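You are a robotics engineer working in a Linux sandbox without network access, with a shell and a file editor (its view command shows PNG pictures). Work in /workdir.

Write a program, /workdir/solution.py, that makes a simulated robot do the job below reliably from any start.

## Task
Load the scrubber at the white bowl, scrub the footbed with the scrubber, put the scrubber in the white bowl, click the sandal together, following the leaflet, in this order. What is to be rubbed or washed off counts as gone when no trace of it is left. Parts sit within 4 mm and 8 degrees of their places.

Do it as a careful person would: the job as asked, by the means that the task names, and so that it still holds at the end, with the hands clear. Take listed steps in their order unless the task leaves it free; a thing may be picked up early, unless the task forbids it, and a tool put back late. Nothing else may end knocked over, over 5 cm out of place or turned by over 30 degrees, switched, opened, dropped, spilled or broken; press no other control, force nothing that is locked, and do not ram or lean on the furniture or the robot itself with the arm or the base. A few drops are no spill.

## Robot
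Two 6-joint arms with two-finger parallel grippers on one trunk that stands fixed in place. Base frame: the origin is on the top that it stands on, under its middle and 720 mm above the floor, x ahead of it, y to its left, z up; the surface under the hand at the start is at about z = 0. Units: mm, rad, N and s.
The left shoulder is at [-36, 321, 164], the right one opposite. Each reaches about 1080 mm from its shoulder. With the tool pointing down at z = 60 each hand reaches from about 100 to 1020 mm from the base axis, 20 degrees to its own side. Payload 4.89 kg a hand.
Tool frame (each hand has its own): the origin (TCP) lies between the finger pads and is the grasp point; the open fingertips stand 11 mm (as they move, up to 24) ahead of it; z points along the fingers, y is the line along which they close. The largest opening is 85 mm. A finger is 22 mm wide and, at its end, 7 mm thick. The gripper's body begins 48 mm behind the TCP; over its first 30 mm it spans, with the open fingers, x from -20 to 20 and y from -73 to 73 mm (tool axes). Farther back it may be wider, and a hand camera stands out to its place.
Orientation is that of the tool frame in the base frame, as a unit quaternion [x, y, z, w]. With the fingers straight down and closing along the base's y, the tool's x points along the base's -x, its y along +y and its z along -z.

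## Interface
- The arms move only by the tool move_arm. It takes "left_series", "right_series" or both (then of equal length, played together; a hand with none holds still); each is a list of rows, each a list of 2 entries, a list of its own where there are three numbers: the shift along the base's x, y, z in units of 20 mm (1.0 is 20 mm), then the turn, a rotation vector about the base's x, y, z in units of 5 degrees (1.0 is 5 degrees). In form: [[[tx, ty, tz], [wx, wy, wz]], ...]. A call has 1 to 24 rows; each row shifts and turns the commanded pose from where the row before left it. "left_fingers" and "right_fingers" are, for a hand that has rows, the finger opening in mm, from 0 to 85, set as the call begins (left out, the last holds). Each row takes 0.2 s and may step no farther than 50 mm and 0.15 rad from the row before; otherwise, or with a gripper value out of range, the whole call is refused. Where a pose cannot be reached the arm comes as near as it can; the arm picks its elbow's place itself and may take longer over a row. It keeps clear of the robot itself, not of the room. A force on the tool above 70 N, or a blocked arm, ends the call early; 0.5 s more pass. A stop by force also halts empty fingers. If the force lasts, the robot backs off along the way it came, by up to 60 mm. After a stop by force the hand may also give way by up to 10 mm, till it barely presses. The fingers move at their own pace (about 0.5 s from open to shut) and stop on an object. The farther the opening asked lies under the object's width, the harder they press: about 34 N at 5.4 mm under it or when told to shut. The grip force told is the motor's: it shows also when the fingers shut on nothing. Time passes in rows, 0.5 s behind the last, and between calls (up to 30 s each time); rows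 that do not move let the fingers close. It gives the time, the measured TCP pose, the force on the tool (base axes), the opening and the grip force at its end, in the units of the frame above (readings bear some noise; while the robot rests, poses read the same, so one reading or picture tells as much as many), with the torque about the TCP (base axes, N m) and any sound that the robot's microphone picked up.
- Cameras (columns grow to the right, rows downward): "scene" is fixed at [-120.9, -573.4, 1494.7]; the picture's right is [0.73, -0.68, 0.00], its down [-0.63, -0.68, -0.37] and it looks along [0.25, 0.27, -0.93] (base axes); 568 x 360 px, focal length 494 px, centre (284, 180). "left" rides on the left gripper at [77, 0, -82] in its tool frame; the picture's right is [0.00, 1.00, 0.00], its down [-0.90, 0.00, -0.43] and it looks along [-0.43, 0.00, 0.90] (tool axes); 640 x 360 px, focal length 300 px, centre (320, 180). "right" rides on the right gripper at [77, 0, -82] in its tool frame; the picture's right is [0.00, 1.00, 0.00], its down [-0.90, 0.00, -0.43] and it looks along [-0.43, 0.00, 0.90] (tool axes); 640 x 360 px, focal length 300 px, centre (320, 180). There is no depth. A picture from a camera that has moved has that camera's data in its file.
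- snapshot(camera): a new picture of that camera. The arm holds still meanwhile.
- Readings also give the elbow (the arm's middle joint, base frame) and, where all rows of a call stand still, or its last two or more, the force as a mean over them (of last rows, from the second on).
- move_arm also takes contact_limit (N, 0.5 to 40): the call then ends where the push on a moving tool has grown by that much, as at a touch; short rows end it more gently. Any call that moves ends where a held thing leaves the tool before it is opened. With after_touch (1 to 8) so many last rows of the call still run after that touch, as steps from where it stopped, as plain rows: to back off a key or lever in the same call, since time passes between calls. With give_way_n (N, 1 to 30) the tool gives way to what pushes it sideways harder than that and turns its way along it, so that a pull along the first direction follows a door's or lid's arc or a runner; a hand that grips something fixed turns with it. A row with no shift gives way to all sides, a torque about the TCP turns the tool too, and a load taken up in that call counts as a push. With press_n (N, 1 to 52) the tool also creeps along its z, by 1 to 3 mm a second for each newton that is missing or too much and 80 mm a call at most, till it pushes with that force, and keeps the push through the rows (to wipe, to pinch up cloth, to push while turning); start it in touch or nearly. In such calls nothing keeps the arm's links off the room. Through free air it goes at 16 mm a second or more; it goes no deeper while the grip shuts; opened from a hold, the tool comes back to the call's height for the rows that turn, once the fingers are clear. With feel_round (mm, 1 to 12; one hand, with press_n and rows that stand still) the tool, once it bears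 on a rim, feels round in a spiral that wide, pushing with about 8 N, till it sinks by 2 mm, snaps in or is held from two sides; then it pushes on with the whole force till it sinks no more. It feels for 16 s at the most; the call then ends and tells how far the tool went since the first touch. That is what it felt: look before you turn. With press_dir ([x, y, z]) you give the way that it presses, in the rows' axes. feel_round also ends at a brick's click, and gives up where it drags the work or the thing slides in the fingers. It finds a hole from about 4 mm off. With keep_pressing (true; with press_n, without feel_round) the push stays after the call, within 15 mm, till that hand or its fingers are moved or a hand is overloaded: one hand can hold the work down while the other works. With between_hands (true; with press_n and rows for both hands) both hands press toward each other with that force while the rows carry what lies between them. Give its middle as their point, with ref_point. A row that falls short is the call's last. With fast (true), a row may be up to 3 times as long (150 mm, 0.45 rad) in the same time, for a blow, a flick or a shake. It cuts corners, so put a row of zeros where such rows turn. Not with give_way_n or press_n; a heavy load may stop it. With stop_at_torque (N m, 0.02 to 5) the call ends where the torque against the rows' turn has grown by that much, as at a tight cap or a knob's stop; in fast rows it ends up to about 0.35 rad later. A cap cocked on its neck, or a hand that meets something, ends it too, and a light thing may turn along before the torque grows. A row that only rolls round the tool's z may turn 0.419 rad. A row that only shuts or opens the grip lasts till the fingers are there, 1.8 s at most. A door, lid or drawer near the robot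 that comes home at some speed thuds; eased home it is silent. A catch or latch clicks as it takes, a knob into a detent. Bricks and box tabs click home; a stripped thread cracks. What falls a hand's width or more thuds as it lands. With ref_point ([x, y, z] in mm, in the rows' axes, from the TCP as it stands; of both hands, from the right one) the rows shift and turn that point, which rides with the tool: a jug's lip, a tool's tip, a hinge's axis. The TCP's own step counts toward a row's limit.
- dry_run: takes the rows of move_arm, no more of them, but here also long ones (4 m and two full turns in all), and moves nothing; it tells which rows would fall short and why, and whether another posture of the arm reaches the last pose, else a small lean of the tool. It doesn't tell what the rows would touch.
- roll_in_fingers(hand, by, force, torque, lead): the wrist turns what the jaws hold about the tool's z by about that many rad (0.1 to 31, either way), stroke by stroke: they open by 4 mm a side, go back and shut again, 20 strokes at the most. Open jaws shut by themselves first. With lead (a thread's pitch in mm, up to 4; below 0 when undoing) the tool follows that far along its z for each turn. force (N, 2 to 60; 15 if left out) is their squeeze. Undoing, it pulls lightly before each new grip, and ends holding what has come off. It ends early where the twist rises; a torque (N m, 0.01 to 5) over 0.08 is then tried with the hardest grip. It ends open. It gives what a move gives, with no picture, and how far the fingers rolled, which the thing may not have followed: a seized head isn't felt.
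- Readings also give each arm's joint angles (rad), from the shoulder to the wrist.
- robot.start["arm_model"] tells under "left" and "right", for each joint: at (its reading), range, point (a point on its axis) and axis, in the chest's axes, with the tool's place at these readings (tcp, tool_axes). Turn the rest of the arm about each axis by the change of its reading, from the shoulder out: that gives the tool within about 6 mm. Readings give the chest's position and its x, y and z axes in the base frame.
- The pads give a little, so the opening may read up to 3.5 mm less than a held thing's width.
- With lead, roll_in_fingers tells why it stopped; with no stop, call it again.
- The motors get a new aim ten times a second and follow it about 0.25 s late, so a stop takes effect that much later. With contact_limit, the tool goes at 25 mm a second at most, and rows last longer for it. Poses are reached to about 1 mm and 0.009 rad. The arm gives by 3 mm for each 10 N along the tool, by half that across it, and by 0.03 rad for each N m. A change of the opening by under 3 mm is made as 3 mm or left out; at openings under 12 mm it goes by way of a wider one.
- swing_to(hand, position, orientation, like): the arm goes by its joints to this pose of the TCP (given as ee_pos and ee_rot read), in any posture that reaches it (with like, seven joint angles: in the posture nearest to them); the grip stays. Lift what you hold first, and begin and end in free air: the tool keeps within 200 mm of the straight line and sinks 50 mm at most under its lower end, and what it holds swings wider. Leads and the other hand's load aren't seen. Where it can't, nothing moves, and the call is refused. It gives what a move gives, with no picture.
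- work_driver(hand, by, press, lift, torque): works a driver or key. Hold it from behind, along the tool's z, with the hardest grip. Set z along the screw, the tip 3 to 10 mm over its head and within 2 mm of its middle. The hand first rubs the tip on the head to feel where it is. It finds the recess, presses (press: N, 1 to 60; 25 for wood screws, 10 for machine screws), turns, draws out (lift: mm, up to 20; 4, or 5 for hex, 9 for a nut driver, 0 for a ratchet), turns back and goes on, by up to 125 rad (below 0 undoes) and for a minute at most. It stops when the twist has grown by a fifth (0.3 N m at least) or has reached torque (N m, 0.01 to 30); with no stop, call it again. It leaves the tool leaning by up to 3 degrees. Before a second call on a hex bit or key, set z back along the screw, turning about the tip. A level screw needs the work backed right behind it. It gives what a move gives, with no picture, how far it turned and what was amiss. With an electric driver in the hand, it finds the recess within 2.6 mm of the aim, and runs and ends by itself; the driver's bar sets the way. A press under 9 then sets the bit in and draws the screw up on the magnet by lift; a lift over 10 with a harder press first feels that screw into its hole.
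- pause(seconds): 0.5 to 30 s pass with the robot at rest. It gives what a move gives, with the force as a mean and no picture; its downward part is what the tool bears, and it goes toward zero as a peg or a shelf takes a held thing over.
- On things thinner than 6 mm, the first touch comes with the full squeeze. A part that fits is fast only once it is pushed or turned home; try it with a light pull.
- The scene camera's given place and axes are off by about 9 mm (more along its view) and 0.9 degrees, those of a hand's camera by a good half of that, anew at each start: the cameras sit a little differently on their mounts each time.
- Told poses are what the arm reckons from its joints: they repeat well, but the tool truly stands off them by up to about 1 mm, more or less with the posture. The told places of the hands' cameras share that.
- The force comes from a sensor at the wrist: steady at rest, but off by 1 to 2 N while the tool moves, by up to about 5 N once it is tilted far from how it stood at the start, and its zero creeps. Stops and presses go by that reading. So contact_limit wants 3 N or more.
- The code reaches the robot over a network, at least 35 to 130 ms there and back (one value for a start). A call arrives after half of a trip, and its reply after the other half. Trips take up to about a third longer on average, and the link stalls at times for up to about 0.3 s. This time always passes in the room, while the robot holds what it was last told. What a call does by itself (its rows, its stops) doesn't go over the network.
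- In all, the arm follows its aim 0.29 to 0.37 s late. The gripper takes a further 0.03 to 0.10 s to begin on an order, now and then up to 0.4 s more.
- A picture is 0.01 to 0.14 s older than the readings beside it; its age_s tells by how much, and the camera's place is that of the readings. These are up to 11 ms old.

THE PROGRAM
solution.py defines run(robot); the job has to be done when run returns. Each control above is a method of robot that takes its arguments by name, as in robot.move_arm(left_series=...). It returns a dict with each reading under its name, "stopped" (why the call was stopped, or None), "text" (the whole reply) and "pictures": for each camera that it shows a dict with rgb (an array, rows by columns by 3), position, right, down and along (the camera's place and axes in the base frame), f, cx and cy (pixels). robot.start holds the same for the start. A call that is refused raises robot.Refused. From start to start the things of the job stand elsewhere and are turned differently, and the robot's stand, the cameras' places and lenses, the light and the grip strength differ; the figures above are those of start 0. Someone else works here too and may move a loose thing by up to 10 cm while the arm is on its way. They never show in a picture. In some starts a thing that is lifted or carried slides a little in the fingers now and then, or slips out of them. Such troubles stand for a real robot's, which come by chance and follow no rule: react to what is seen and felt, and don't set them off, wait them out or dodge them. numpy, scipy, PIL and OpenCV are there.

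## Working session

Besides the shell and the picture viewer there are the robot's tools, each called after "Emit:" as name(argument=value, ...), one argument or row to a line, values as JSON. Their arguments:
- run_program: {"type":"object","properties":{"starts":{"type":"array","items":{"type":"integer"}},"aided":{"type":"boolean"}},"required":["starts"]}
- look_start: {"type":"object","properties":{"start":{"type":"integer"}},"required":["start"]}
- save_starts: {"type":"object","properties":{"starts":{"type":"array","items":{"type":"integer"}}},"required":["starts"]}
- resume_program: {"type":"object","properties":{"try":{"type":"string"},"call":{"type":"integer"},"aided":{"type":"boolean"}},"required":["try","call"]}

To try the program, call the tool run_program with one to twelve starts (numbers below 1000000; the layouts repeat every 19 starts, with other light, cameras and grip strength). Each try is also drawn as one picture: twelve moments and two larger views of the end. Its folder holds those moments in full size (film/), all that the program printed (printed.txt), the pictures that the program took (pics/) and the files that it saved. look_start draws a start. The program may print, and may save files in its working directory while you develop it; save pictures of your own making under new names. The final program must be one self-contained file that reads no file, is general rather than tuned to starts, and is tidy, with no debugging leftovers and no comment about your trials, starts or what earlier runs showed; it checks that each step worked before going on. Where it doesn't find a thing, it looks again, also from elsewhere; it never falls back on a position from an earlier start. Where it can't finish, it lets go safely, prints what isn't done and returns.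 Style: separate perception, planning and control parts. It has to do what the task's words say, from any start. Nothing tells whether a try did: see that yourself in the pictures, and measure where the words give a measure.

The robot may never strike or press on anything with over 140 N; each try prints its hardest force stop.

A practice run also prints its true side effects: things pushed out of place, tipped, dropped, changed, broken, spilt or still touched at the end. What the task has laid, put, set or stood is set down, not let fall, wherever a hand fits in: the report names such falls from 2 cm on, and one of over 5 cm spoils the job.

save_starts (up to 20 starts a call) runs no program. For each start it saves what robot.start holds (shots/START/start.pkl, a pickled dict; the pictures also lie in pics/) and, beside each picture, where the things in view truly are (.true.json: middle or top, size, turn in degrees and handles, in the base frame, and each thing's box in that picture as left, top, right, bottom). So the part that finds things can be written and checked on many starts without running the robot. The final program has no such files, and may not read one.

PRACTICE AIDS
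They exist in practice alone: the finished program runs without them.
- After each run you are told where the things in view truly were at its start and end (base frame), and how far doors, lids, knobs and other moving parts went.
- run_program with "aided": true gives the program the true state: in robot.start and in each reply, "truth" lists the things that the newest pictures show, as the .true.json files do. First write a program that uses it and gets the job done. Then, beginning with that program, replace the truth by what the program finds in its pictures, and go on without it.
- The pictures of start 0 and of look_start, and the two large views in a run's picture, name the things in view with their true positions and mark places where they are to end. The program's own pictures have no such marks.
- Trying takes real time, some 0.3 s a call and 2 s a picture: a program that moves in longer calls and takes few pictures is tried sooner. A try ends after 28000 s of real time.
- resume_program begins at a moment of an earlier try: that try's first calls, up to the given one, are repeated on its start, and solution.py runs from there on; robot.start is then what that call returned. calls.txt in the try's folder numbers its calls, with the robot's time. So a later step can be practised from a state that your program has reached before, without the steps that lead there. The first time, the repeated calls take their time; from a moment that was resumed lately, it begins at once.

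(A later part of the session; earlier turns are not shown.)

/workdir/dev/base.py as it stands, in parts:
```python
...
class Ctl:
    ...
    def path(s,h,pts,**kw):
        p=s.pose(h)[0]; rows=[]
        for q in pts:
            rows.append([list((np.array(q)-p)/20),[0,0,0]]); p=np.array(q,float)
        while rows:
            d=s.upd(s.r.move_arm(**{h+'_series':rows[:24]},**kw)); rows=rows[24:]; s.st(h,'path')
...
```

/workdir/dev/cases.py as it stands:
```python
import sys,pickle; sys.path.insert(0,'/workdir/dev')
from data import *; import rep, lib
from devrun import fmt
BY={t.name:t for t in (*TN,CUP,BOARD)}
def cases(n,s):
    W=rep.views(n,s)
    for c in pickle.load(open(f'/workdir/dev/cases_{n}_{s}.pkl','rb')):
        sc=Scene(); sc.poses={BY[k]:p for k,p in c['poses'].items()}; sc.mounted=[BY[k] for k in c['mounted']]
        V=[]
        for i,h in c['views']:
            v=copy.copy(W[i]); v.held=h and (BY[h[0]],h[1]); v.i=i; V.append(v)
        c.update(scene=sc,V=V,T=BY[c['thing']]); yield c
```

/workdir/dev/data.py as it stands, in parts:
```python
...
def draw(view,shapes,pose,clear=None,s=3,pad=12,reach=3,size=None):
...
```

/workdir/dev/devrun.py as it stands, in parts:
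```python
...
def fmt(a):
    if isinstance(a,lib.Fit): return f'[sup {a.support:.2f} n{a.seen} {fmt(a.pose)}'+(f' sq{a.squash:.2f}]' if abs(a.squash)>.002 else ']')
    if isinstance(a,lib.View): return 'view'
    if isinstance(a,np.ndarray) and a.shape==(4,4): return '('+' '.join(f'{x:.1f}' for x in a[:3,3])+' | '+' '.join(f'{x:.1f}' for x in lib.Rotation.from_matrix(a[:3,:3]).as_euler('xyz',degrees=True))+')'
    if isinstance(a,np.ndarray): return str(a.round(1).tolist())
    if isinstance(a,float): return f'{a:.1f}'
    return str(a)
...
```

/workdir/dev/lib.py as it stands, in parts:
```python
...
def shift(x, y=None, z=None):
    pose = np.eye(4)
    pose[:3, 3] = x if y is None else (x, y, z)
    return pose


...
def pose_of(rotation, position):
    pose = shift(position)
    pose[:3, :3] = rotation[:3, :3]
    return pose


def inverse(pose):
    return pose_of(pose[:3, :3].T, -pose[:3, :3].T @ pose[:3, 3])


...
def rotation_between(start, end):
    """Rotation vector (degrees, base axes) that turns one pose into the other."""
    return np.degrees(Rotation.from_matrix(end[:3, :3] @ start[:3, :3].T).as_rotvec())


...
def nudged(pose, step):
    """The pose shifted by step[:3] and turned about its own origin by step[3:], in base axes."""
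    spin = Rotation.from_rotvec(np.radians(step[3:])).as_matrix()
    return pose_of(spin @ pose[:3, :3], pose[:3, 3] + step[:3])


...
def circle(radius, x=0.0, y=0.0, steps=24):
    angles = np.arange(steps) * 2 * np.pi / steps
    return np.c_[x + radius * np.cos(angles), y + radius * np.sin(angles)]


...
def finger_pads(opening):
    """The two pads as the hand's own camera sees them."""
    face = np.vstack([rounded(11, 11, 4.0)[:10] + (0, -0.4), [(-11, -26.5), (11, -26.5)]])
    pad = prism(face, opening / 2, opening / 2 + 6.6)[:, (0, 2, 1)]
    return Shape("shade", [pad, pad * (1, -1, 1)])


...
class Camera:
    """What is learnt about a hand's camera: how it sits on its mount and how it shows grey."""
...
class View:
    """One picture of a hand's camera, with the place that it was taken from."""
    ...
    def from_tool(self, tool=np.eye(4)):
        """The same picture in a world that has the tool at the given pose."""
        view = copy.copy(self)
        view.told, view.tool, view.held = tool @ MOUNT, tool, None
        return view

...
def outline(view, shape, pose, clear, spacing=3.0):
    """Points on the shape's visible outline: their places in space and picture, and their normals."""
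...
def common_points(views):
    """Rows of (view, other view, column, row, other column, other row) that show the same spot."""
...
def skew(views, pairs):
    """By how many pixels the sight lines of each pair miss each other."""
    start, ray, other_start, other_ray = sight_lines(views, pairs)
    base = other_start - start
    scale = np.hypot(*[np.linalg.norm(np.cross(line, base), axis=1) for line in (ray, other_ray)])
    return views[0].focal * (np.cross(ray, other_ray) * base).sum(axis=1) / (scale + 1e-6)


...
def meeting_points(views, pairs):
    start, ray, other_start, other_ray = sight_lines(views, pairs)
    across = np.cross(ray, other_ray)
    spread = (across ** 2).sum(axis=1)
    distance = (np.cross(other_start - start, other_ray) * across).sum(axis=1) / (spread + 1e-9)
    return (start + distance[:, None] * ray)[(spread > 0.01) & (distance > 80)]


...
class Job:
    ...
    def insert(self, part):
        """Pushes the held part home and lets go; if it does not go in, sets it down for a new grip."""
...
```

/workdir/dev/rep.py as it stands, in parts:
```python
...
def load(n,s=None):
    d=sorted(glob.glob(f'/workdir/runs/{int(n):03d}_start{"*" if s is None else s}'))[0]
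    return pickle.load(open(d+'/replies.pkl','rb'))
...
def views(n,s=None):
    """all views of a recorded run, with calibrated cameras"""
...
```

Emit:
run_program(
  starts=[126,128,130,132],
  aided=true,
)

```text
start 126: the program ran to its end; ended at 536 s after 402 calls; force stops 0; side effects: none; picture: runs/023_start126/film.png
truly, at the start (base frame, mm): scrubber middle [245.0, 77.0, 43.0], turned -83.0 degrees; white bowl middle [288.0, 230.0, 30.0], turned -149.0 degrees; footbed middle [281.0, -382.0, 22.0], turned -93.0 degrees; bowl top [288.0, 230.0, 5.0], turned -149.0 degrees; black sandal sole middle [236.0, -85.0, 15.0], turned 157.0 degrees; blue heel pad middle [378.0, -565.0, 6.0], turned 180.0 degrees; orange arch pad middle [438.0, -395.0, 14.0], turned 146.0 degrees; green ball pad middle [436.0, -470.0, 14.0], turned 22.0 degrees; wide strap middle [409.0, -267.0, 42.0], turned -93.0 degrees; narrow strap middle [406.0, -342.0, 33.0], turned -93.0 degrees; silver buckle middle [365.0, -405.0, 13.0], turned -93.0 degrees; steel dish for used swabs middle [300.0, -750.0, 9.0], turned -2.0 degrees; cream brush cup middle [310.0, -620.0, 48.0], turned -90.0 degrees; nail brush middle [450.0, -800.0, 17.0], turned -20.0 degrees; horsehair polish brush middle [300.0, -930.0, 19.0], turned -78.0 degrees; stain remover spray trigger middle [620.0, -891.0, 180.0], turned to -0.0 degrees (shut 0.0, open 20.0)
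truly, at the end (base frame, mm): scrubber middle [245.0, 77.0, 43.0], turned -83.0 degrees; white bowl middle [288.0, 230.0, 30.0], turned -149.0 degrees; footbed middle [236.0, -85.0, 28.0], turned 157.0 degrees; bowl top [288.0, 230.0, 5.0], turned -149.0 degrees; black sandal sole middle [236.0, -84.0, 15.0], turned 157.0 degrees; wide strap middle [409.0, -267.0, 42.0], turned -93.0 degrees; narrow strap middle [352.0, -201.0, 25.0], turned 124.0 degrees; silver buckle middle [365.0, -405.0, 13.0], turned -93.0 degrees; white wipe middle [475.0, -141.0, 30.0], its own corners [[470.0, -63.0, 26.0], [408.0, -205.0, 2.0], [522.0, -229.0, 0.0], [494.0, -69.0, 24.0]], 58% lying open; yellow tape roll middle [480.0, -98.0, 15.0], turned -50.0 degrees; sandal board middle [349.0, -384.0, 11.0], turned -93.0 degrees; yellow hand brush middle [520.0, 12.0, 12.0], turned -73.0 degrees; pale blue toothbrush middle [415.0, 41.0, 7.0], turned 95.0 degrees; black left sandal middle [642.0, -68.0, 40.0], turned 45.0 degrees; sandal leaflet middle [590.0, -440.0, 120.0], turned -90.0 degrees
truly, parts that move: stain remover spray trigger turns from 0 (shut) to 20 (open) degrees: -0 at the start, -0 to -0 on the way, -0 at the end; steel pump dish slides from 0 (shut) to 6 (open) mm: -0 at the start, -0 to -0 on the way, -0 at the end
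FAULTS [('orange pad', 'end', 1), ('narrow strap', 'mid', 1), ('buckle', 'mid', 1)]
Setback: the orange pad slipped out of the fingers
Setback: the footbed did not go home
Setback: the narrow strap slipped out of the fingers
Setback: there is no way to take the narrow strap
Setback: there is no way to take the narrow strap
Setback: there is no way to take the narrow strap
Setback: there is no way to take the narrow strap
Setback: there is no way to take the narrow strap
Setback: there is no way to take the narrow strap
in run
    try: (main or lib.run)(rec)
         ~~~~~~~~~~~~~~~~~^^^^^
  File "/workdir/dev/lib.py", line 1864, in run
    job.attempt(steps[0][1])
    ~~~~~~~~~~~^^^^^^^^^^^^^
  File "/workdir/dev/lib.py", line 1408, in attempt
    print("Setback:", setback)
    ~~~~~^^^^^^^^^^^^^^^^^^^^^
  File "/workdir/dev/devrun.py", line 36, in pr
    if rec.sb>cfg.MAXSB: builtins.print(*w); raise DevCap('dev cap')
                                             ^^^^^^^^^^^^^^^^^^^^^^^
devrun.DevCap: dev cap

start 128: the program ran to its end; ended at 454 s after 337 calls; force stops 0; side effects: none; picture: runs/023_start128/film.png
truly, at the start (base frame, mm): white bowl middle [302.0, 305.0, 30.0], turned 47.0 degrees; footbed middle [256.0, -329.0, 22.0], turned -90.0 degrees; bowl top [302.0, 305.0, 5.0], turned 47.0 degrees; black sandal sole middle [230.0, 9.0, 15.0], turned 16.0 degrees; blue heel pad middle [432.0, -421.0, 14.0], turned -124.0 degrees; orange arch pad middle [451.0, -512.0, 6.0], turned 108.0 degrees; green ball pad middle [409.0, -364.0, 14.0], turned -90.0 degrees; wide strap middle [380.0, -209.0, 42.0], turned -90.0 degrees; narrow strap middle [380.0, -284.0, 33.0], turned -90.0 degrees; silver buckle middle [341.0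, -349.0, 13.0], turned -90.0 degrees; green screw cap middle [620.0, -610.0, 165.0], turned -90.0 degrees; yellow hand brush middle [520.0, 62.0, 12.0], turned -73.0 degrees; blue screw cap middle [630.0, -720.0, 145.0], turned -90.0 degrees; black left sandal middle [642.0, -18.0, 40.0], turned 45.0 degrees; white wipe middle [475.0, -91.0, 30.0], its own corners [[470.0, -13.0, 26.0], [408.0, -155.0, 1.0], [522.0, -179.0, 0.0], [494.0, -19.0, 24.0]], 58% lying open; steel pump dish middle [630.0, 242.0, 95.0], slid to -0.0 (shut 0.0, open 6.0)
truly, at the end (base frame, mm): scrubber middle [258.0, 137.0, 43.0], turned -74.0 degrees; white bowl middle [302.0, 305.0, 30.0], turned 47.0 degrees; footbed middle [228.0, 9.0, 28.0], turned 15.0 degrees; bowl top [302.0, 305.0, 5.0], turned 47.0 degrees; black sandal sole middle [228.0, 9.0, 15.0], turned 15.0 degrees; wide strap middle [224.0, 8.0, 56.0], turned 15.0 degrees; narrow strap middle [282.0, 24.0, 47.0], turned 15.0 degrees; silver buckle middle [224.0, 8.0, 90.0], turned 16.0 degrees
truly, parts that move: steel pump dish slides from 0 (shut) to 6 (open) mm: -0 at the start, -0 to -0 on the way, -0 at the end; stain remover spray trigger turns from 0 (shut) to 20 (open) degrees: -0 at the start, -0 to -0 on the way, -0 at the end
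FAULTS [('wide strap', 'mid', 1), ('buckle', 'end', 1)]
Setback: the wide strap slipped out of the fingers
Setback: the buckle slipped out of the fingers
The job is done.

start 130: the program ran to its end; ended at 237 s after 197 calls; force stops 0; side effects: scrubber was dropped, not set down; scrubber was let fall 10 cm into its place; picture: runs/023_start130/film.png
truly, at the start (base frame, mm): scrubber middle [257.0, 164.0, 43.0], turned -70.0 degrees; footbed middle [265.0, -352.0, 22.0], turned -86.0 degrees; black sandal sole middle [304.0, -38.0, 15.0], turned -87.0 degrees; blue heel pad middle [427.0, -450.0, 14.0], turned -86.0 degrees; orange arch pad middle [357.0, -428.0, 14.0], turned -74.0 degrees; green ball pad middle [458.0, -371.0, 13.0], turned 52.0 degrees; wide strap middle [379.0, -223.0, 42.0], turned -86.0 degrees; narrow strap middle [384.0, -298.0, 33.0], turned -86.0 degrees; silver buckle middle [351.0, -366.0, 13.0], turned -86.0 degrees; yellow hand brush middle [520.0, 62.0, 12.0], turned -73.0 degrees; black left sandal middle [642.0, -18.0, 40.0], turned 45.0 degrees; white wipe middle [475.0, -91.0, 30.0], its own corners [[470.0, -13.0, 26.0], [408.0, -155.0, 2.0], [522.0, -179.0, 0.0], [494.0, -19.0, 24.0]], 58% lying open; green screw cap middle [620.0, -610.0, 165.0], turned -90.0 degrees; yellow tape roll middle [480.0, -48.0, 15.0], turned -50.0 degrees; steel pump dish middle [630.0, 242.0, 95.0], slid to -0.0 (shut 0.0, open 6.0); cream brush cup middle [310.0, -570.0, 48.0], turned -90.0 degrees
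truly, at the end (base frame, mm): scrubber middle [328.0, 278.0, 24.0], turned -63.0 degrees; white bowl middle [327.0, 277.0, 30.0], turned 89.0 degrees; footbed middle [265.0, -352.0, 22.0], turned -86.0 degrees; bowl top [327.0, 277.0, 5.0], turned 89.0 degrees; black sandal sole middle [304.0, -38.0, 15.0], turned -87.0 degrees; blue heel pad middle [427.0, -450.0, 14.0], turned -86.0 degrees; orange arch pad middle [357.0, -428.0, 14.0], turned -74.0 degrees; green ball pad middle [458.0, -371.0, 13.0], turned 52.0 degrees; wide strap middle [379.0, -223.0, 42.0], turned -86.0 degrees; narrow strap middle [384.0, -298.0, 33.0], turned -86.0 degrees; silver buckle middle [351.0, -366.0, 13.0], turned -86.0 degrees; steel pump dish middle [630.0, 242.0, 95.0], slid to -0.0 (shut 0.0, open 6.0)
truly, parts that move: steel pump dish slides from 0 (shut) to 6 (open) mm: -0 at the start, -0 to -0 on the way, -0 at the end
FAULTS [('scrubber', 'end', 1)]
Setback: the scrubber slipped out of the fingers
Setback: there is no way to take the scrubber
Setback: there is no way to take the scrubber
Setback: there is no way to take the scrubber
Setback: there is no way to take the scrubber
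Setback: there is no way to take the scrubber
Setback: there is no way to take the scrubber
Setback: there is no way to take the scrubber
Giving up: Unfinished('a step keeps failing')
Not done: load the scrubber and scrub the footbed; put the scrubber in the white bowl

start 132: the program ran to its end; ended at 329 s after 207 calls; force stops 0; side effects: none; picture: runs/023_start132/film.png
truly, at the start (base frame, mm): scrubber middle [246.0, 116.0, 43.0], turned -75.0 degrees; white bowl middle [361.0, 282.0, 30.0], turned 40.0 degrees; footbed middle [240.0, -341.0, 22.0], turned -93.0 degrees; black sandal sole middle [235.0, -84.0, 15.0], turned 164.0 degrees; blue heel pad middle [389.0, -458.0, 14.0], turned -93.0 degrees; orange arch pad middle [323.0, -440.0, 14.0], turned -93.0 degrees; green ball pad middle [393.0, -367.0, 14.0], turned -55.0 degrees; wide strap middle [369.0, -227.0, 42.0], turned -93.0 degrees; narrow strap middle [365.0, -302.0, 33.0], turned -93.0 degrees; silver buckle middle [324.0, -364.0, 13.0], turned -93.0 degrees; yellow hand brush middle [520.0, 62.0, 12.0], turned -73.0 degrees; white wipe middle [475.0, -91.0, 30.0], its own corners [[470.0, -13.0, 26.0], [408.0, -155.0, 2.0], [522.0, -179.0, 0.0], [494.0, -19.0, 24.0]], 58% lying open; black left sandal middle [642.0, -18.0, 40.0], turned 45.0 degrees; yellow tape roll middle [480.0, -48.0, 15.0], turned -50.0 degrees; steel pump dish middle [630.0, 242.0, 95.0], slid to -0.0 (shut 0.0, open 6.0); steel pump collar middle [630.0, 242.0, 48.0], turned -81.0 degrees
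truly, at the end (base frame, mm): scrubber middle [360.0, 281.0, 48.0], turned -77.0 degrees; white bowl middle [361.0, 282.0, 30.0], turned 40.0 degrees; footbed middle [241.0, -340.0, 22.0], turned -93.0 degrees; bowl top [361.0, 282.0, 5.0], turned 40.0 degrees; black sandal sole middle [235.0, -84.0, 15.0], turned 164.0 degrees; blue heel pad middle [389.0, -458.0, 14.0], turned -93.0 degrees; orange arch pad middle [323.0, -440.0, 14.0], turned -93.0 degrees; green ball pad middle [393.0, -367.0, 14.0], turned -55.0 degrees; wide strap middle [369.0, -227.0, 42.0], turned -93.0 degrees; narrow strap middle [365.0, -302.0, 33.0], turned -93.0 degrees; silver buckle middle [324.0, -364.0, 13.0], turned -93.0 degrees; steel pump dish middle [630.0, 242.0, 95.0], slid to -0.0 (shut 0.0, open 6.0)
truly, parts that move: steel pump dish slides from 0 (shut) to 6 (open) mm: -0 at the start, -0 to -0 on the way, -0 at the end; stain remover spray trigger turns from 0 (shut) to 20 (open) degrees: -0 at the start, -0 to -0 on the way, -0 at the end
FAULTS [('scrubber', 'mid', 2)]
Setback: the scrubber slipped out of the fingers
The job is done.
```

```bash
cd /workdir; grep -A32 "INJECT ('orange" runs/023_start126/log.txt | grep -v "in hand\|~" | cut -c1-150;  grep -B8 -A22 "footbed did not" runs/023_start126/log.txt | grep  "felt\|pressed\|seated\|Setback\|find" | cut -c1-150; grep -A5 "INJECT ('narrow" runs/023_start126/log.txt| cut -c1-150; cat > /tmp/b.py <<'E'
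import sys; sys.path.insert(0,'/workdir/dev')
from cases import *
W=rep.views(23,126)
ims=[w.rgb[...,::-1] for w in (W[-1],W[-2])]
cv2.imwrite('/workdir/v/a.png',np.hstack(ims))
print(W[-1].truth.get('narrow strap'))
for i,w in enumerate(W):
    t=w.truth.get('orange arch pad')
    if t and 15<i<40: print(i,t['centre'],t['yaw'],t['tilt'],end='; ')
E
python3 /tmp/b.py
```

```text
 91/21  INJECT ('orange pad', 'end', 1)
 94/21  PRINT Setback: the orange pad slipped out of the fingers
111/25  find orange pad True [sup 0.87 n215 (303.4 -117.3 17.8 | -29.9 -0.4 151.4)] 
111/25  seated orange pad 62.0 30.4
116/26  follow orange pad True [sup 0.98 n82 (303.5 -117.7 17.1 | -29.7 -0.4 151.6)] moved 0.8 0.3
119/26  grip orange pad (304.4 -116.4 46.6 | 179.6 -15.3 -118.3) 0.5 36.4 32.1 [0.2, 0.4, 0.7]
127/28  set down orange pad -4.1 [2.4, -0.5, 3.6]
134/29  follow orange pad True [sup 0.93 n86 (382.2 -483.7 6.5 | 0.0 -0.0 -150.1)] moved 3.0 0.5
138/29  grip orange pad (382.2 -483.7 31.6 | -180.0 0.0 119.9) 0.5 36.4 32.5 [-0.8, 0.7, 3.9]
148/32  follow sole True [sup 0.67 n839 (236.7 -83.2 -4.4 | 0.0 -0.0 156.4)] moved 0.3 0.1
151/33  follow sole True [sup 0.59 n447 (236.7 -83.2 -4.4 | -0.0 -0.0 156.4)] moved 0.0 0.0
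153/33  felt [-0.0, 0.1, 5.7] [0.6, -0.2, 0.1] False
156/33  pressed [-0.0, -0.8, 0.6] [-0.1, -0.7, 1.4] False
160/34  follow sole True [sup 0.62 n451 (236.6 -83.4 -4.1 | -0.0 -0.0 156.4)] moved 0.4 0.1
160/34  follow orange pad True [sup 0.61 n82 (249.5 -88.6 6.0 | 0.0 0.0 -24.1)] moved 0.4 0.5
160/34  seated orange pad 0.4 0.5
160/34  PRINT Done: put the orange pad in
160/34  seated blue pad 454.8 1.7
165/35  follow blue pad True [sup 0.95 n72 (377.5 -566.5 -1.7 | -0.0 -0.0 11.2)] moved 3.9 1.8
169/35  grip blue pad (377.5 -566.5 23.3 | 180.0 0.0 71.2) 0.4 34.8 23.8 [0.3, -0.2, 0.5]
179/38  follow sole True [sup 0.73 n713 (235.2 -87.1 -4.1 | -0.0 -0.0 156.6)] moved 4.0 0.2
182/39  follow sole True [sup 0.76 n349 (235.2 -87.2 -4.1 | -0.0 -0.0 156.6)] moved 0.0 0.0
245/52  felt [0.2, -0.0, 5.8] [0.4, -0.5, -0.6] False
247/52  pressed [0.1, -0.0, 4.9] [0.4, -0.1, 0.5] False
251/52  PRINT Setback: the footbed did not go home
268/56  find footbed True [sup 0.99 n763 (236.8 -84.9 22.8 | -0.5 -0.0 156.6)] 
268/56  seated footbed 0.8 0.6
270/57  seated footbed 0.7 0.2
289/59  PRINT Setback: the narrow strap slipped out of the fingers
306/63  find narrow strap True [sup 0.82 n422 (351.5 -200.1 50.1 | -176.6 0.7 123.2)] 
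322/67  find narrow strap True [sup 0.84 n422 (352.4 -201.6 50.2 | 177.5 0.3 -56.5)] moved 1.7 179.7
322/67  PRINT Setback: there is no way to take the narrow strap
338/71  find narrow strap True [sup 0.83 n426 (352.4 -201.6 50.3 | 177.0 0.4 -56.5)] moved 0.1 0.5
338/71  PRINT Setback: there is no way to take the narrow strap
354/75  find narrow strap True [sup 0.84 n423 (352.4 -201.6 50.6 | 176.5 0.4 -56.5)] moved 0.4 0.6
354/75  PRINT Setback: there is no way to take the narrow strap
370/79  find narrow strap True [sup 0.84 n416 (352.3 -201.8 50.1 | 177.7 0.5 -56.5)] moved 0.6 1.3
370/79  PRINT Setback: there is no way to take the narrow strap
386/83  find narrow strap True [sup 0.83 n415 (352.3 -201.5 50.0 | 177.2 0.2 -56.5)] moved 0.3 0.6
286/59  INJECT ('narrow strap', 'mid', 1)
289/59  PRINT Setback: the narrow strap slipped out of the fingers
306/63  find narrow strap True [sup 0.82 n422 (351.5 -200.1 50.1 | -176.6 0.7 123.2)] 
322/67  find narrow strap True [sup 0.84 n422 (352.4 -201.6 50.2 | 177.5 0.3 -56.5)] moved 1.7 179.7
322/67  PRINT Setback: there is no way to take the narrow strap
338/71  find narrow strap True [sup 0.83 n426 (352.4 -201.6 50.3 | 177.0 0.4 -56.5)] moved 0.1 0.5
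{'name': 'narrow strap', 'centre': [352.0, -201.0, 25.0], 'size': [28.0, 109.0, 49.0], 'yaw': 124.0, 'tilt': 180, 'foot_top_z': [0.0, 49.0]}
16 [438.0, -395.0, 14.0] 146.0 0; 17 [438.0, -395.0, 14.0] 146.0 0; 18 [438.0, -395.0, 14.0] 146.0 0; 19 [438.0, -395.0, 14.0] 146.0 0; 20 [438.0, -395.0, 14.0] 146.0 0; 21 [438.0, -395.0, 59.0] 146.0 1; 22 [302.0, -120.0, 23.0] 152.0 30; 23 [302.0, -120.0, 23.0] 152.0 30; 24 [302.0, -120.0, 23.0] 152.0 30; 25 [302.0, -120.0, 23.0] 152.0 30; 26 [302.0, -120.0, 23.0] 152.0 30; 27 [302.0, -120.0, 67.0] 152.0 30; 28 [382.0, -482.0, 50.0] 30.0 1; 29 [382.0, -483.0, 14.0] 30.0 0; 30 [381.0, -483.0, 58.0] 30.0 0; 31 [198.0, -65.0, 81.0] 156.0 0; 32 [299.0, -111.0, 78.0] 157.0 2; 33 [249.0, -91.0, 42.0] 156.0 2; 34 [249.0, -90.0, 16.0] 156.0 0; 35 [249.0, -90.0, 16.0] 156.0 0; 36 [249.0, -90.0, 16.0] 156.0 0; 37 [249.0, -90.0, 16.0] 156.0 0; 38 [249.0, -90.0, 16.0] 156.0 0; 39 [249.0, -90.0, 16.0] 156.0 0; 
```

View /workdir/v/a.png

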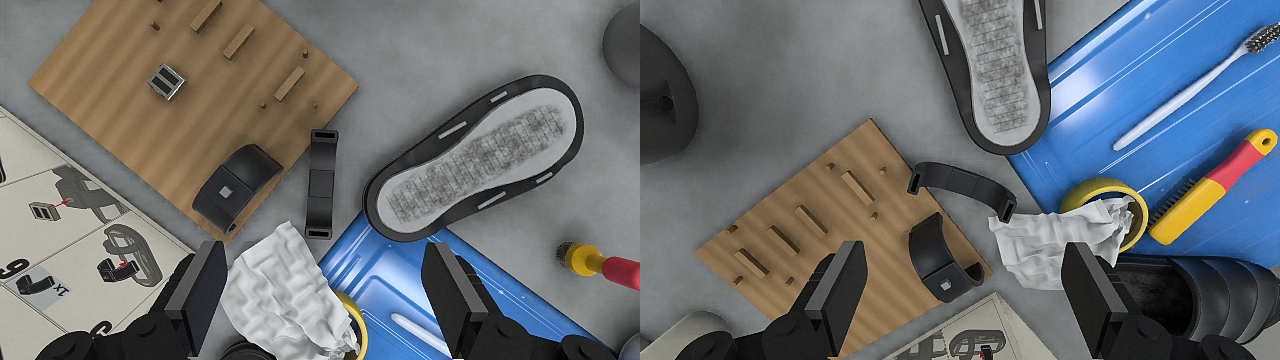

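```bash
cd /workdir; python3 - <<'E'
import re,glob
for d in sorted(glob.glob('runs/02[0-3]_start*')):
    L=open(d+'/log.txt').read()
    z=[float(m[1]) for m in re.finditer(r'(?:find|follow) sole True \[sup \S+ n\d+ \(\S+ \S+ (\S+)',L)]
    p=[float(m[1]) for m in re.finditer(r'pressed \[\S+ \S+ (\S+)\]',L)]
    if len(z)>3: print(d[5:],' '.join(f'{x:.1f}' for x in z[:1]+z[1::3][:8]),'|',' '.join(f'{x:.1f}' for x in p))
E
grep "sole" runs/023_start126/log.txt | head -12 | cut -c1-120
```

```text
020_start101 0.2 -0.4 -0.3 -0.2 0.1 -0.3 -0.2 0.2 -0.1 | 0.3 -1.0 0.8 0.5 -1.5 -1.3 -1.0
020_start102 -0.2 -0.8 -1.3 -0.6 -0.3 -0.8 -0.6 0.0 -0.6 | 0.5 1.0 0.6 1.3 -2.3 -2.1 -0.1
020_start103 -0.2 -0.6 -0.5 0.0 -0.5 -0.5 -0.8 0.6 -0.3 | 1.0 -0.2 0.0 2.0 -2.1 -3.4 1.4
020_start104 0.5 -0.5 -0.9 -1.1 -0.1 -0.5 -0.6 0.7 -0.4 | 0.2 0.3 0.5 1.2 -1.5 -0.9 -0.2
020_start105 0.4 -0.5 -1.0 -0.7 -1.2 -0.7 -0.7 -0.6 -0.6 | 0.1 0.7 -0.2 2.8 -4.4 -3.6 -0.7
020_start106 -0.9 -0.5 -0.3 -0.2 -0.4 -0.2 -0.4 0.4 0.1 | 0.6 0.2 0.0 0.2 -1.7 -0.8 1.6
021_start107 0.2 -0.6 -0.8 -0.1 -0.4 -0.4 -0.2 0.1 | 0.1 1.8 -0.8 0.4 -2.3 -1.7 -0.5
021_start108 0.3 -0.8 -1.0 -1.1 -0.4 -0.2 -0.3 0.4 -0.1 | 0.3 0.3 0.1 0.8 -3.0 5.8 -0.1
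021_start109 0.6 -0.4 0.0 -0.5 -0.8 0.2 0.3 0.5 | 0.6 -0.3 0.4 1.4 -1.9 -1.4 1.6
021_start110 0.1 -0.5 -0.2 -0.2 -0.5 0.3 0.3 0.7 0.4 | 0.1 0.2 -0.2 -2.7 -2.3 -1.4 -0.0
021_start111 -0.3 0.3 -0.2 -0.2 -1.3 0.4 0.5 0.4 | 0.2 0.5 0.8 -1.5 -2.1 -1.7 0.4
021_start112 -0.2 -0.9 -0.8 -0.7 -1.0 -0.2 -0.0 0.4 | 1.1 0.5 0.6 2.4 -2.2 -3.6 0.4
021_start113 0.9 -0.2 -0.0 0.5 -0.4 0.1 0.6 0.9 | 0.1 -0.0 0.5 -1.9 -1.8 -1.4 0.4
021_start114 -0.1 0.2 -0.1 -0.2 -0.0 0.4 0.3 0.5 0.5 | 0.3 -0.0 0.5 0.4 -4.3 -6.2 0.1
021_start115 -0.1 -0.9 -0.5 -0.4 -0.3 -0.1 | 1.1 0.5 0.1 1.3 -2.0
021_start116 -0.0 -0.4 0.3 0.1 -0.8 0.3 0.6 1.2 0.9 | 0.6 -0.4 -0.2 0.9 -1.6 -0.4 0.3
021_start117 -0.3 -0.6 -0.5 -0.5 -0.4 -0.1 -0.2 0.5 | 0.5 0.2 -0.1 1.0 -2.2 17.6 -0.8
021_start118 -0.2 0.0 -0.1 0.6 -1.4 0.6 1.1 0.7 1.8 | 0.8 0.8 -0.4 1.2 -4.8 -5.4 -0.3
022_start122 0.0 -0.3 -0.1 -0.4 -0.5 -0.1 0.2 0.7 | 0.4 -0.2 -0.8 1.8 -2.0 -2.0 -1.4
022_start126 -1.6 -4.4 -4.1 | 0.5 5.4
022_start127 -0.2 -0.8 -0.2 -0.1 -0.7 -0.0 -0.0 0.3 -0.1 | 0.8 -0.2 -0.9 0.2 -1.5 -0.9 1.8
022_start128 0.7 -1.2 -1.2 -1.4 -0.8 -0.9 | 1.3 0.6 0.5 1.3 -1.9
022_start131 -0.6 -0.7 -0.5 -0.7 -1.2 -0.5 -0.8 | 0.7 -0.1 -0.7 1.3 -2.7 -0.2
023_start126 -1.5 -4.3 -4.4 -4.1 0.1 0.1 | 0.7 0.6 -0.5 6.4 4.9
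023_start128 0.8 -0.9 -1.2 -1.2 -0.4 -1.1 -1.1 0.1 | 0.9 0.8 0.4 2.7 -1.6 -0.9 -0.8
 45/13  find sole True [sup 0.66 n1225 (236.9 -85.6 -1.5 | 0.0 -0.0 156.3)] 
 66/17  follow sole True [sup 0.67 n840 (236.7 -83.4 -4.3 | 0.0 -0.0 156.5)] moved 3.5 0.2
 69/18  follow sole True [sup 0.57 n418 (236.7 -83.4 -4.3 | 0.0 -0.0 156.5)] moved 0.0 0.0
 77/19  follow sole True [sup 0.61 n471 (236.6 -83.3 -4.2 | 0.0 -0.0 156.6)] moved 0.2 0.1
148/32  follow sole True [sup 0.67 n839 (236.7 -83.2 -4.4 | 0.0 -0.0 156.4)] moved 0.3 0.1
151/33  follow sole True [sup 0.59 n447 (236.7 -83.2 -4.4 | -0.0 -0.0 156.4)] moved 0.0 0.0
160/34  follow sole True [sup 0.62 n451 (236.6 -83.4 -4.1 | -0.0 -0.0 156.4)] moved 0.4 0.1
179/38  follow sole True [sup 0.73 n713 (235.2 -87.1 -4.1 | -0.0 -0.0 156.6)] moved 4.0 0.2
182/39  follow sole True [sup 0.76 n349 (235.2 -87.2 -4.1 | -0.0 -0.0 156.6)] moved 0.0 0.0
190/40  follow sole True [sup 0.66 n433 (235.5 -87.2 -4.1 | -0.0 -0.0 156.6)] moved 0.4 0.0
210/44  follow sole False [sup 0.36 n324 (233.2 -86.5 -4.1 | -0.0 -0.0 156.6)] moved 2.4 0.0
226/48  find sole True [sup 0.83 n677 (237.2 -85.2 0.1 | -0.0 -0.0 156.7)] moved 4.9 0.2
```

```bash
cd /workdir; cat > /tmp/c.py <<'E'
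import sys; sys.path.insert(0,'/workdir/dev')
from cases import *
for n,s in [(23,126),(23,128),(21,107),(21,118),(20,105),(21,114)]:
    W=rep.views(n,s)
    for h in('right','left'):
        V=[w for w in W if w.hand==h][:7]; c=V[0].camera
        pairs=common_points(V); sk=skew(V,pairs); ok=np.abs(sk)<1
        pts=meeting_points(V,pairs[np.abs(sk)<.5]); 
        m=pts[(pts[:,0]>200)&(pts[:,0]<480)&(pts[:,1]>-500)&(pts[:,1]<300)]
        hist=np.histogram(m[:,2],np.arange(-8,14,2))[0]
        print(s,h,fmt(c.correction),'f',V[0].focal,'pairs',len(pairs),ok.sum(),'rms %.2f'%np.sqrt((sk[ok]**2).mean()),hist)
W=rep.views(23,126)
ims=[]
for v in [w for w in W if w.hand=='right'][:7:2]:
    own=v.from_tool(); ims.append(draw(own,[finger_pads(85.)],np.eye(4),np.ones((360,640),np.uint8),s=2,pad=5))
cv2.imwrite('/workdir/v/a.png',np.vstack(ims))
E
python3 /tmp/c.py
```

```text
126 right (-2.2 -4.2 -12.2 | -0.2 0.0 -0.4) f 300.1 pairs 1212 910 rms 0.38 [0 0 0 0 2 1 1 2 4 3]
126 left (6.5 -2.1 9.1 | 0.6 0.2 -0.6) f 300.1 pairs 567 354 rms 0.26 [0 0 0 2 1 4 2 1 3 2]
128 right (-8.2 3.4 0.1 | 0.0 0.5 -0.5) f 300.1 pairs 2285 1877 rms 0.32 [0 0 0 1 0 2 1 1 6 3]
128 left (6.3 -5.7 1.1 | 0.4 0.4 0.0) f 300.1 pairs 669 476 rms 0.29 [0 0 4 1 2 0 2 1 2 1]
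107 right (1.5 -1.4 4.2 | 0.1 0.1 0.2) f 300.1 pairs 2481 2133 rms 0.24 [0 0 0 0 0 2 2 2 2 2]
107 left (-2.1 -3.1 18.0 | 0.3 -0.1 0.2) f 300.1 pairs 847 563 rms 0.31 [0 0 2 0 2 3 0 7 6 3]
118 right (1.1 1.6 0.5 | 0.4 0.2 0.1) f 300.1 pairs 1138 877 rms 0.29 [0 0 0 1 1 0 0 3 8 3]
118 left (0.4 6.4 4.9 | -0.5 0.0 -0.7) f 300.1 pairs 1149 851 rms 0.27 [0 0 0 3 2 1 4 4 1 3]
105 right (0.5 -2.9 -6.0 | 0.3 0.6 0.3) f 300.1 pairs 1626 1248 rms 0.26 [ 2  0  1  0  1  4  5  5 14  5]
105 left (-3.6 -2.5 -6.9 | 0.6 -0.3 -0.1) f 300.1 pairs 784 477 rms 0.31 [0 1 0 2 0 1 2 6 4 3]
114 right (-2.3 0.7 3.2 | -0.5 0.3 0.6) f 300.1 pairs 1423 1185 rms 0.25 [1 0 0 0 1 0 1 3 3 4]
114 left (-1.4 -4.7 -3.1 | 0.7 -0.1 -0.5) f 300.1 pairs 1181 802 rms 0.25 [0 0 1 6 1 2 2 3 6 5]
```

View /workdir/v/a.png

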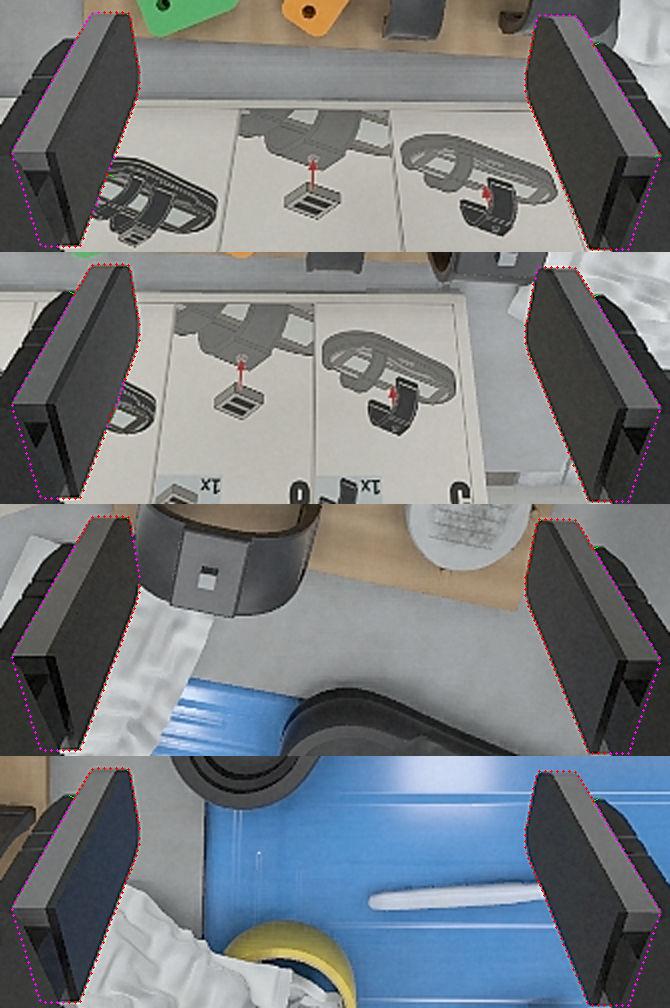

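```bash
cd /workdir; cat > /tmp/c.py <<'E'
import sys; sys.path.insert(0,'/workdir/dev')
from cases import *
def test(n,s,h):
    W=rep.views(n,s); V=[w for w in W if w.hand==h][:7]; c=V[0].camera; c0=c.correction.copy()
    pairs=common_points(V); pairs=pairs[np.abs(skew(V,pairs))<2]
    s0=np.r_[c0[:3,3],rotation_between(np.eye(4),c0)]
    def und(p,x):
        q=(p-V[0].centre-x[8:10])/V[0].focal/(1+x[6]); return q*(1+x[7]*(q**2).sum(1,keepdims=True))*V[0].focal+V[0].centre
    def res(x):
        c.correction=nudged(np.eye(4),x[:6]); P=pairs.copy(); P[:,2:4]=und(P[:,2:4],x); P[:,4:]=und(P[:,4:],x)
        return skew(V,P)*(1+x[6])
    out=[]
    for free in ([],[0,1,2,3,4,5],[0,1,2,3,4,5,6],[0,1,2,3,4,5,6,7],list(range(10))):
        x=np.r_[s0,0,0,0,0]
        if free:
            def f(y): x[free]=y; return res(x)
            f(least_squares(f,x[free].copy(),loss='cauchy',f_scale=.5,x_scale='jac').x)
        out.append('%.3f'%np.median(np.abs(res(x))))
        if len(free) in(6,8): out.append(str((x[:3]-s0[:3]).round(1))+(' f%+.3f k%+.3f'%tuple(x[6:8]) if len(free)==8 else ''))
    print(s,h,*out,x[8:].round(1)); c.correction=c0
    if s==126 and h=='right':
        sk=skew(V,pairs)
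        for i,j in itertools.combinations(range(7),2):
            m=(pairs[:,0]==i)&(pairs[:,1]==j)
            if m.sum()>8: print('   ',i,j,m.sum(),'%.2f %.2f'%(np.median(sk[m]),np.median(np.abs(sk[m]-np.median(sk[m])))),end=';')
        print()
for n,s in [(23,126),(23,128),(21,107),(21,118),(20,105),(21,114)]:
    for h in('right','left'): test(n,s,h)
E
python3 /tmp/c.py
```

```text
126 right 0.290 0.127 [-0.1 -0.8 -5.2] 0.122 0.121 [-0.1 -1.  -6.2] f+0.003 k-0.002 0.126 [0.2 0.9]
    0 1 70 -0.25 0.11;    0 2 93 -0.61 0.16;    0 3 56 -0.29 0.26;    0 4 105 0.32 0.26;    0 5 23 -0.61 0.25;    0 6 17 -0.08 0.13;    1 2 79 -0.30 0.12;    1 3 42 -0.09 0.10;    1 4 103 -0.03 0.15;    1 6 34 -0.56 0.13;    2 3 108 0.28 0.07;    2 4 99 -0.02 0.12;    2 5 19 1.50 0.21;    2 6 28 1.44 0.13;    3 4 77 0.06 0.11;    3 5 9 1.38 0.20;    3 6 15 1.46 0.13;    4 6 18 0.20 0.10;
126 left 0.141 0.130 [-0.3  0.3 -0.9] 0.123 0.126 [-0.3  0.7  1.7] f-0.010 k-0.002 0.117 [-0.  -1.2]
128 right 0.195 0.187 [-0.1  0.4 -1.2] 0.174 0.172 [-0.4 -0.1 -2.2] f+0.006 k+0.003 0.172 [0.3 1.4]
128 left 0.180 0.159 [-0.3 -0.1 -0.6] 0.166 0.162 [-0.2  0.  -0.1] f-0.002 k-0.001 0.157 [0.3 2.2]
107 right 0.143 0.119 [-0.1 -0.1 -1.2] 0.120 0.120 [-0.1 -0.2 -1.3] f+0.001 k+0.000 0.120 [-0.   0.1]
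107 left 0.160 0.135 [-0.1 -0.4 -1.6] 0.136 0.135 [-0.1 -0.1  0.2] f-0.007 k-0.001 0.119 [-0.   2.2]
118 right 0.168 0.148 [-0.1 -0.5 -0.8] 0.146 0.146 [-0.1 -0.6 -1.5] f+0.003 k-0.000 0.145 [-0.1  0.2]
118 left 0.146 0.127 [ 0.5  0.3 -0.7] 0.126 0.129 [0.4 0.8 1.2] f-0.007 k-0.001 0.127 [-0.1  0.9]
105 right 0.146 0.128 [ 0.3  0.7 -0.8] 0.125 0.125 [ 0.3  0.8 -0.5] f-0.002 k-0.000 0.117 [0.4 0.3]
105 left 0.186 0.120 [-0.5 -0.9 -1.6] 0.123 0.124 [-0.5 -0.9 -1.3] f-0.001 k-0.000 0.120 [ 0.2 -1.5]
114 right 0.136 0.123 [-0.1 -0.4 -0.5] 0.123 0.123 [-0.1 -0.4 -0.5] f+0.000 k+0.000 0.124 [-0.4 -0.1]
114 left 0.129 0.109 [ 0.1  0.2 -0.9] 0.102 0.108 [-0.   0.7  1.6] f-0.009 k-0.001 0.109 [0.4 0.2]
```

```bash
cd /workdir; cat > /tmp/d.py <<'E'
import sys; sys.path.insert(0,'/workdir/dev')
from cases import *
for n,s in [(23,126),(23,128),(21,107)]:
    st,log=rep.load(n,s)
    for h in('right','left'):
        for name,kw,d in log:
            if name=='snapshot' and kw['camera']==h:
                v=View(Camera(),d['pictures'][h],85); T=pose_of(Rotation.from_quat(d[h+'_ee_rot']).as_matrix(),d[h+'_ee_pos']) if h+'_ee_rot' in d else None
                print(s,h,fmt(inverse(T)@v.told) if T is not None else list(d), d.get(h+'_grip_width'),d['pictures'][h]['cx']); break
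W=rep.views(23,126); V=[w for w in W if w.hand=='right'][:7]; c=V[0].camera
ims=[]
for dz in (0,-5.2):
    c.correction=c.correction@shift(0,-0.8*bool(dz),dz)
    own=V[6].from_tool(); im=cv2.resize(V[6].rgb[200:,100:540,::-1],None,fx=3,fy=3,interpolation=cv2.INTER_CUBIC)
    for p in outline(own,finger_pads(85.),np.eye(4),np.ones((360,640),np.uint8))[1]: cv2.circle(im,tuple(((p-(100,200)+.5)*3-.5).round().astype(int).tolist()),1,(0,0,255),-1)
    ims.append(im)
cv2.imwrite('/workdir/v/a.png',np.vstack(ims))
E
python3 /tmp/d.py
```

```text
126 right ['stopped', 'text', 'taken', 'truth', 'pictures'] None 320.0
126 left ['stopped', 'text', 'taken', 'truth', 'pictures'] None 320.0
128 right ['stopped', 'text', 'taken', 'truth', 'pictures'] None 320.0
128 left ['stopped', 'text', 'taken', 'truth', 'pictures'] None 320.0
107 right ['stopped', 'text', 'taken', 'truth', 'pictures'] None 320.0
107 left ['stopped', 'text', 'taken', 'truth', 'pictures'] None 320.0
```

View /workdir/v/a.png

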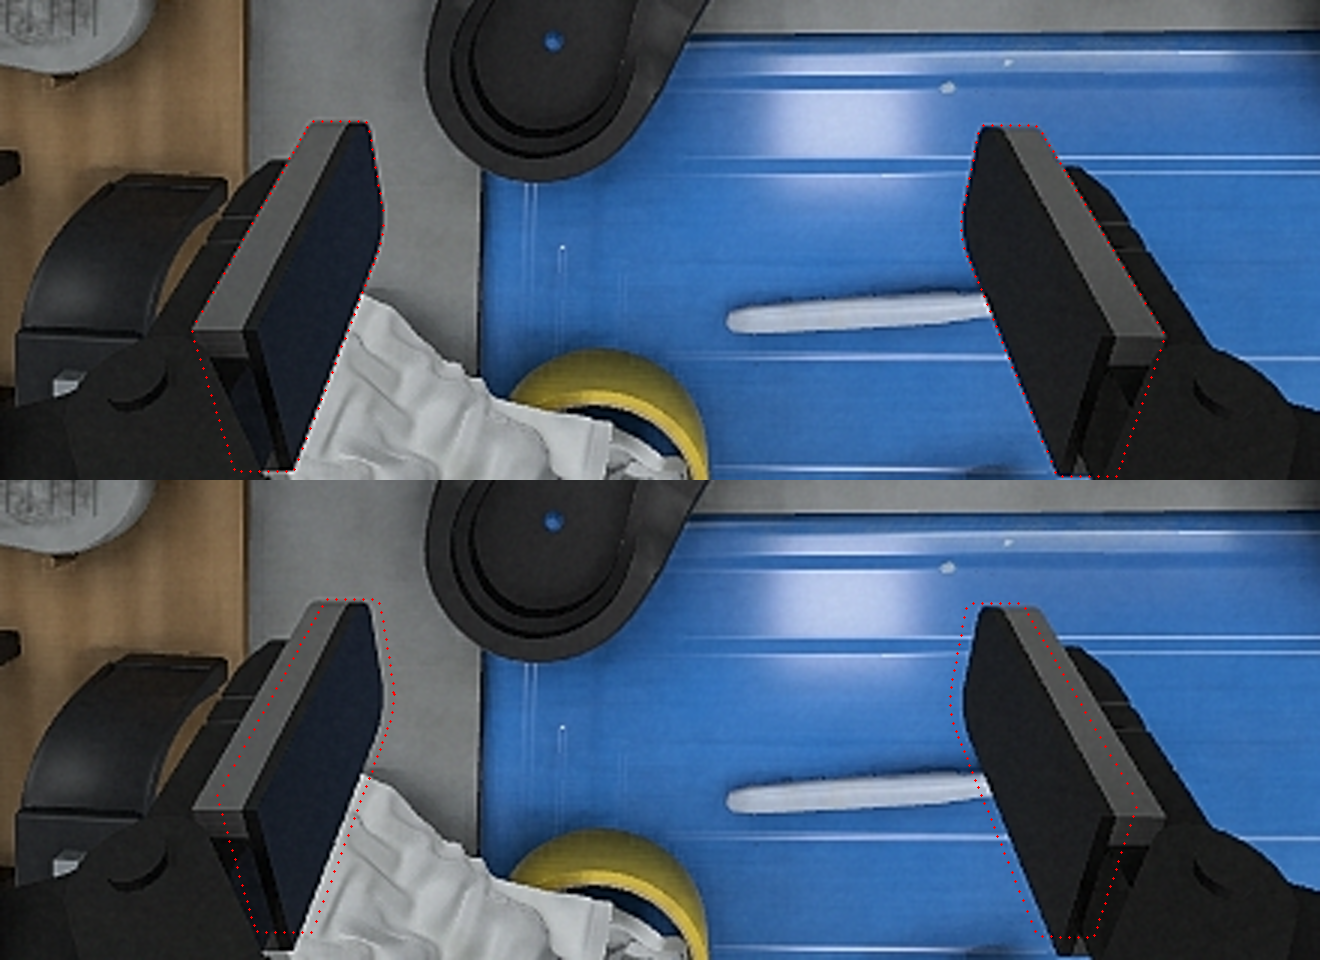

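```bash
cd /workdir; cat > /tmp/d.py <<'E'
import sys; sys.path.insert(0,'/workdir/dev')
from cases import *
for n,s in [(23,126),(23,128),(21,107),(20,105)]:
    st,log=rep.load(n,s)
    for h in('right','left'):
        o=[]
        for (_,_,p),(name,kw,d) in zip(log,log[1:]):
            if name=='snapshot' and kw['camera']==h:
                v=View(Camera(),d['pictures'][h],85); T=pose_of(Rotation.from_quat(p[h+'_ee_rot']).as_matrix(),p[h+'_ee_pos'])
                o.append(np.r_[(inverse(T)@v.tool)[:3,3],p[h+'_grip_width']])
        print(s,h,np.mean(o[:7],0).round(2),np.std(o[:7],0).round(2))
    print('  ',{h:np.round(st['pictures'][h]['position'],1) for h in('left','right')},st['left_ee_pos'],st['right_ee_pos'])
E
python3 /tmp/d.py
```

```text
126 right [-2.05 -0.34  3.95 85.2 ] [0.4  0.26 0.1  0.  ]
126 left [-0.24 -0.11 -0.27 85.2 ] [0.52 0.48 0.23 0.  ]
   {'left': array([394.2, -62.4, 499.5]), 'right': array([ 231. , -779.1,  428.6])} [470.9, -62.1, 417.6] [305.7, -778.4, 350.3]
128 right [-0.17 -0.22 -0.3  85.2 ] [0.39 0.3  0.1  0.  ]
128 left [-1.90e-01  4.00e-02 -1.30e-01  8.52e+01] [0.36 0.42 0.19 0.  ]
   {'left': array([484.1,  10.5, 436.4]), 'right': array([ 407. , -546.5,  490. ])} [560.4, 10.9, 354.3] [483.6, -545.6, 407.8]
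107 right [ 2.00e-01  9.00e-02 -7.00e-02  8.53e+01] [0.36 0.39 0.23 0.  ]
107 left [-5.00e-02 -2.40e-01 -2.00e-02  8.53e+01] [0.6  0.35 0.15 0.  ]
   {'left': array([389.8, -86.1, 415.3]), 'right': array([ 218.8, -771.4,  483.9])} [466.9, -85.5, 333.1] [295.9, -771.4, 401.5]
105 right [ 0.11  0.16 -0.18 85.2 ] [0.46 0.34 0.3  0.  ]
105 left [ 0.13 -0.18 -0.09 85.2 ] [0.41 0.25 0.14 0.  ]
   {'left': array([308.3, -43.7, 446. ]), 'right': array([ 311.2, -450. ,  433.1])} [385.9, -43.9, 364.1] [388.6, -450.0, 350.8]
```

```bash
cd /workdir; cat > /tmp/d.py <<'E'
import sys; sys.path.insert(0,'/workdir/dev')
from cases import *
A=[]
for d in sorted(glob.glob('runs/02[0-2]_start*')):
    st,log=pickle.load(open(d+'/replies.pkl','rb'))
    for h in('right','left'):
        o=[]
        for (_,_,p),(name,kw,r) in zip(log,log[1:]):
            if name=='snapshot' and kw['camera']==h:
                v=View(Camera(),r['pictures'][h],85); T=pose_of(Rotation.from_quat(p[h+'_ee_rot']).as_matrix(),p[h+'_ee_pos'])
                e=inverse(T@MOUNT)@v.told; o.append(np.r_[e[:3,3],rotation_between(np.eye(4),e)])
        v=View(Camera(),st['pictures'][h],85); T=pose_of(Rotation.from_quat(st[h+'_ee_rot']).as_matrix(),st[h+'_ee_pos']); e=inverse(T@MOUNT)@v.told
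        A.append((d[-3:],h,np.mean(o[:7],0),np.r_[e[:3,3],rotation_between(np.eye(4),e)],v.focal))
M=np.array([a[2] for a in A]); S=np.array([a[3] for a in A]); ok=np.abs(M[:,2])<1
print(M[ok].mean(0).round(2),M[ok].std(0).round(2),np.abs(M[ok]).max(0).round(2)); print(S[ok].mean(0).round(2),S[ok].std(0).round(2),np.abs(S[ok]).max(0).round(2)); print(set(a[4] for a in A))
for a,k in zip(A,ok):
    if not k: print(a[0],a[1],a[2].round(2),a[3].round(2))
B=[]
for f in sorted(glob.glob('shots/*/start.pkl')):
    st=pickle.load(open(f,'rb'))
    for h in('right','left'):
        v=View(Camera(),st['pictures'][h],85); T=pose_of(Rotation.from_quat(st[h+'_ee_rot']).as_matrix(),st[h+'_ee_pos']); e=inverse(T@MOUNT)@v.told
        if np.linalg.norm(e[:3,3])>1.2 or v.focal!=300.1: print(f,h,fmt(e),v.focal)
        B.append(f)
print(len(B)); print(st['arm_model']['left'].keys())
E
python3 /tmp/d.py
```

```text
[-0.01 -0.02 -0.07 -0.04  0.    0.  ] [0.26 0.21 0.14 0.03 0.03 0.04] [0.58 0.58 0.46 0.12 0.1  0.1 ]
[-0.05 -0.   -0.15 -0.04  0.02  0.01] [0.44 0.39 0.26 0.07 0.06 0.05] [0.95 0.72 0.59 0.18 0.15 0.16]
{300.1}
126 right [-0.3   0.11  4.44 -0.03  0.01 -0.03] [-0.7   0.49  4.33 -0.02  0.08  0.03]
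38
dict_keys(['at', 'range', 'point', 'axis', 'slides', 'tcp', 'tool_axes'])
```

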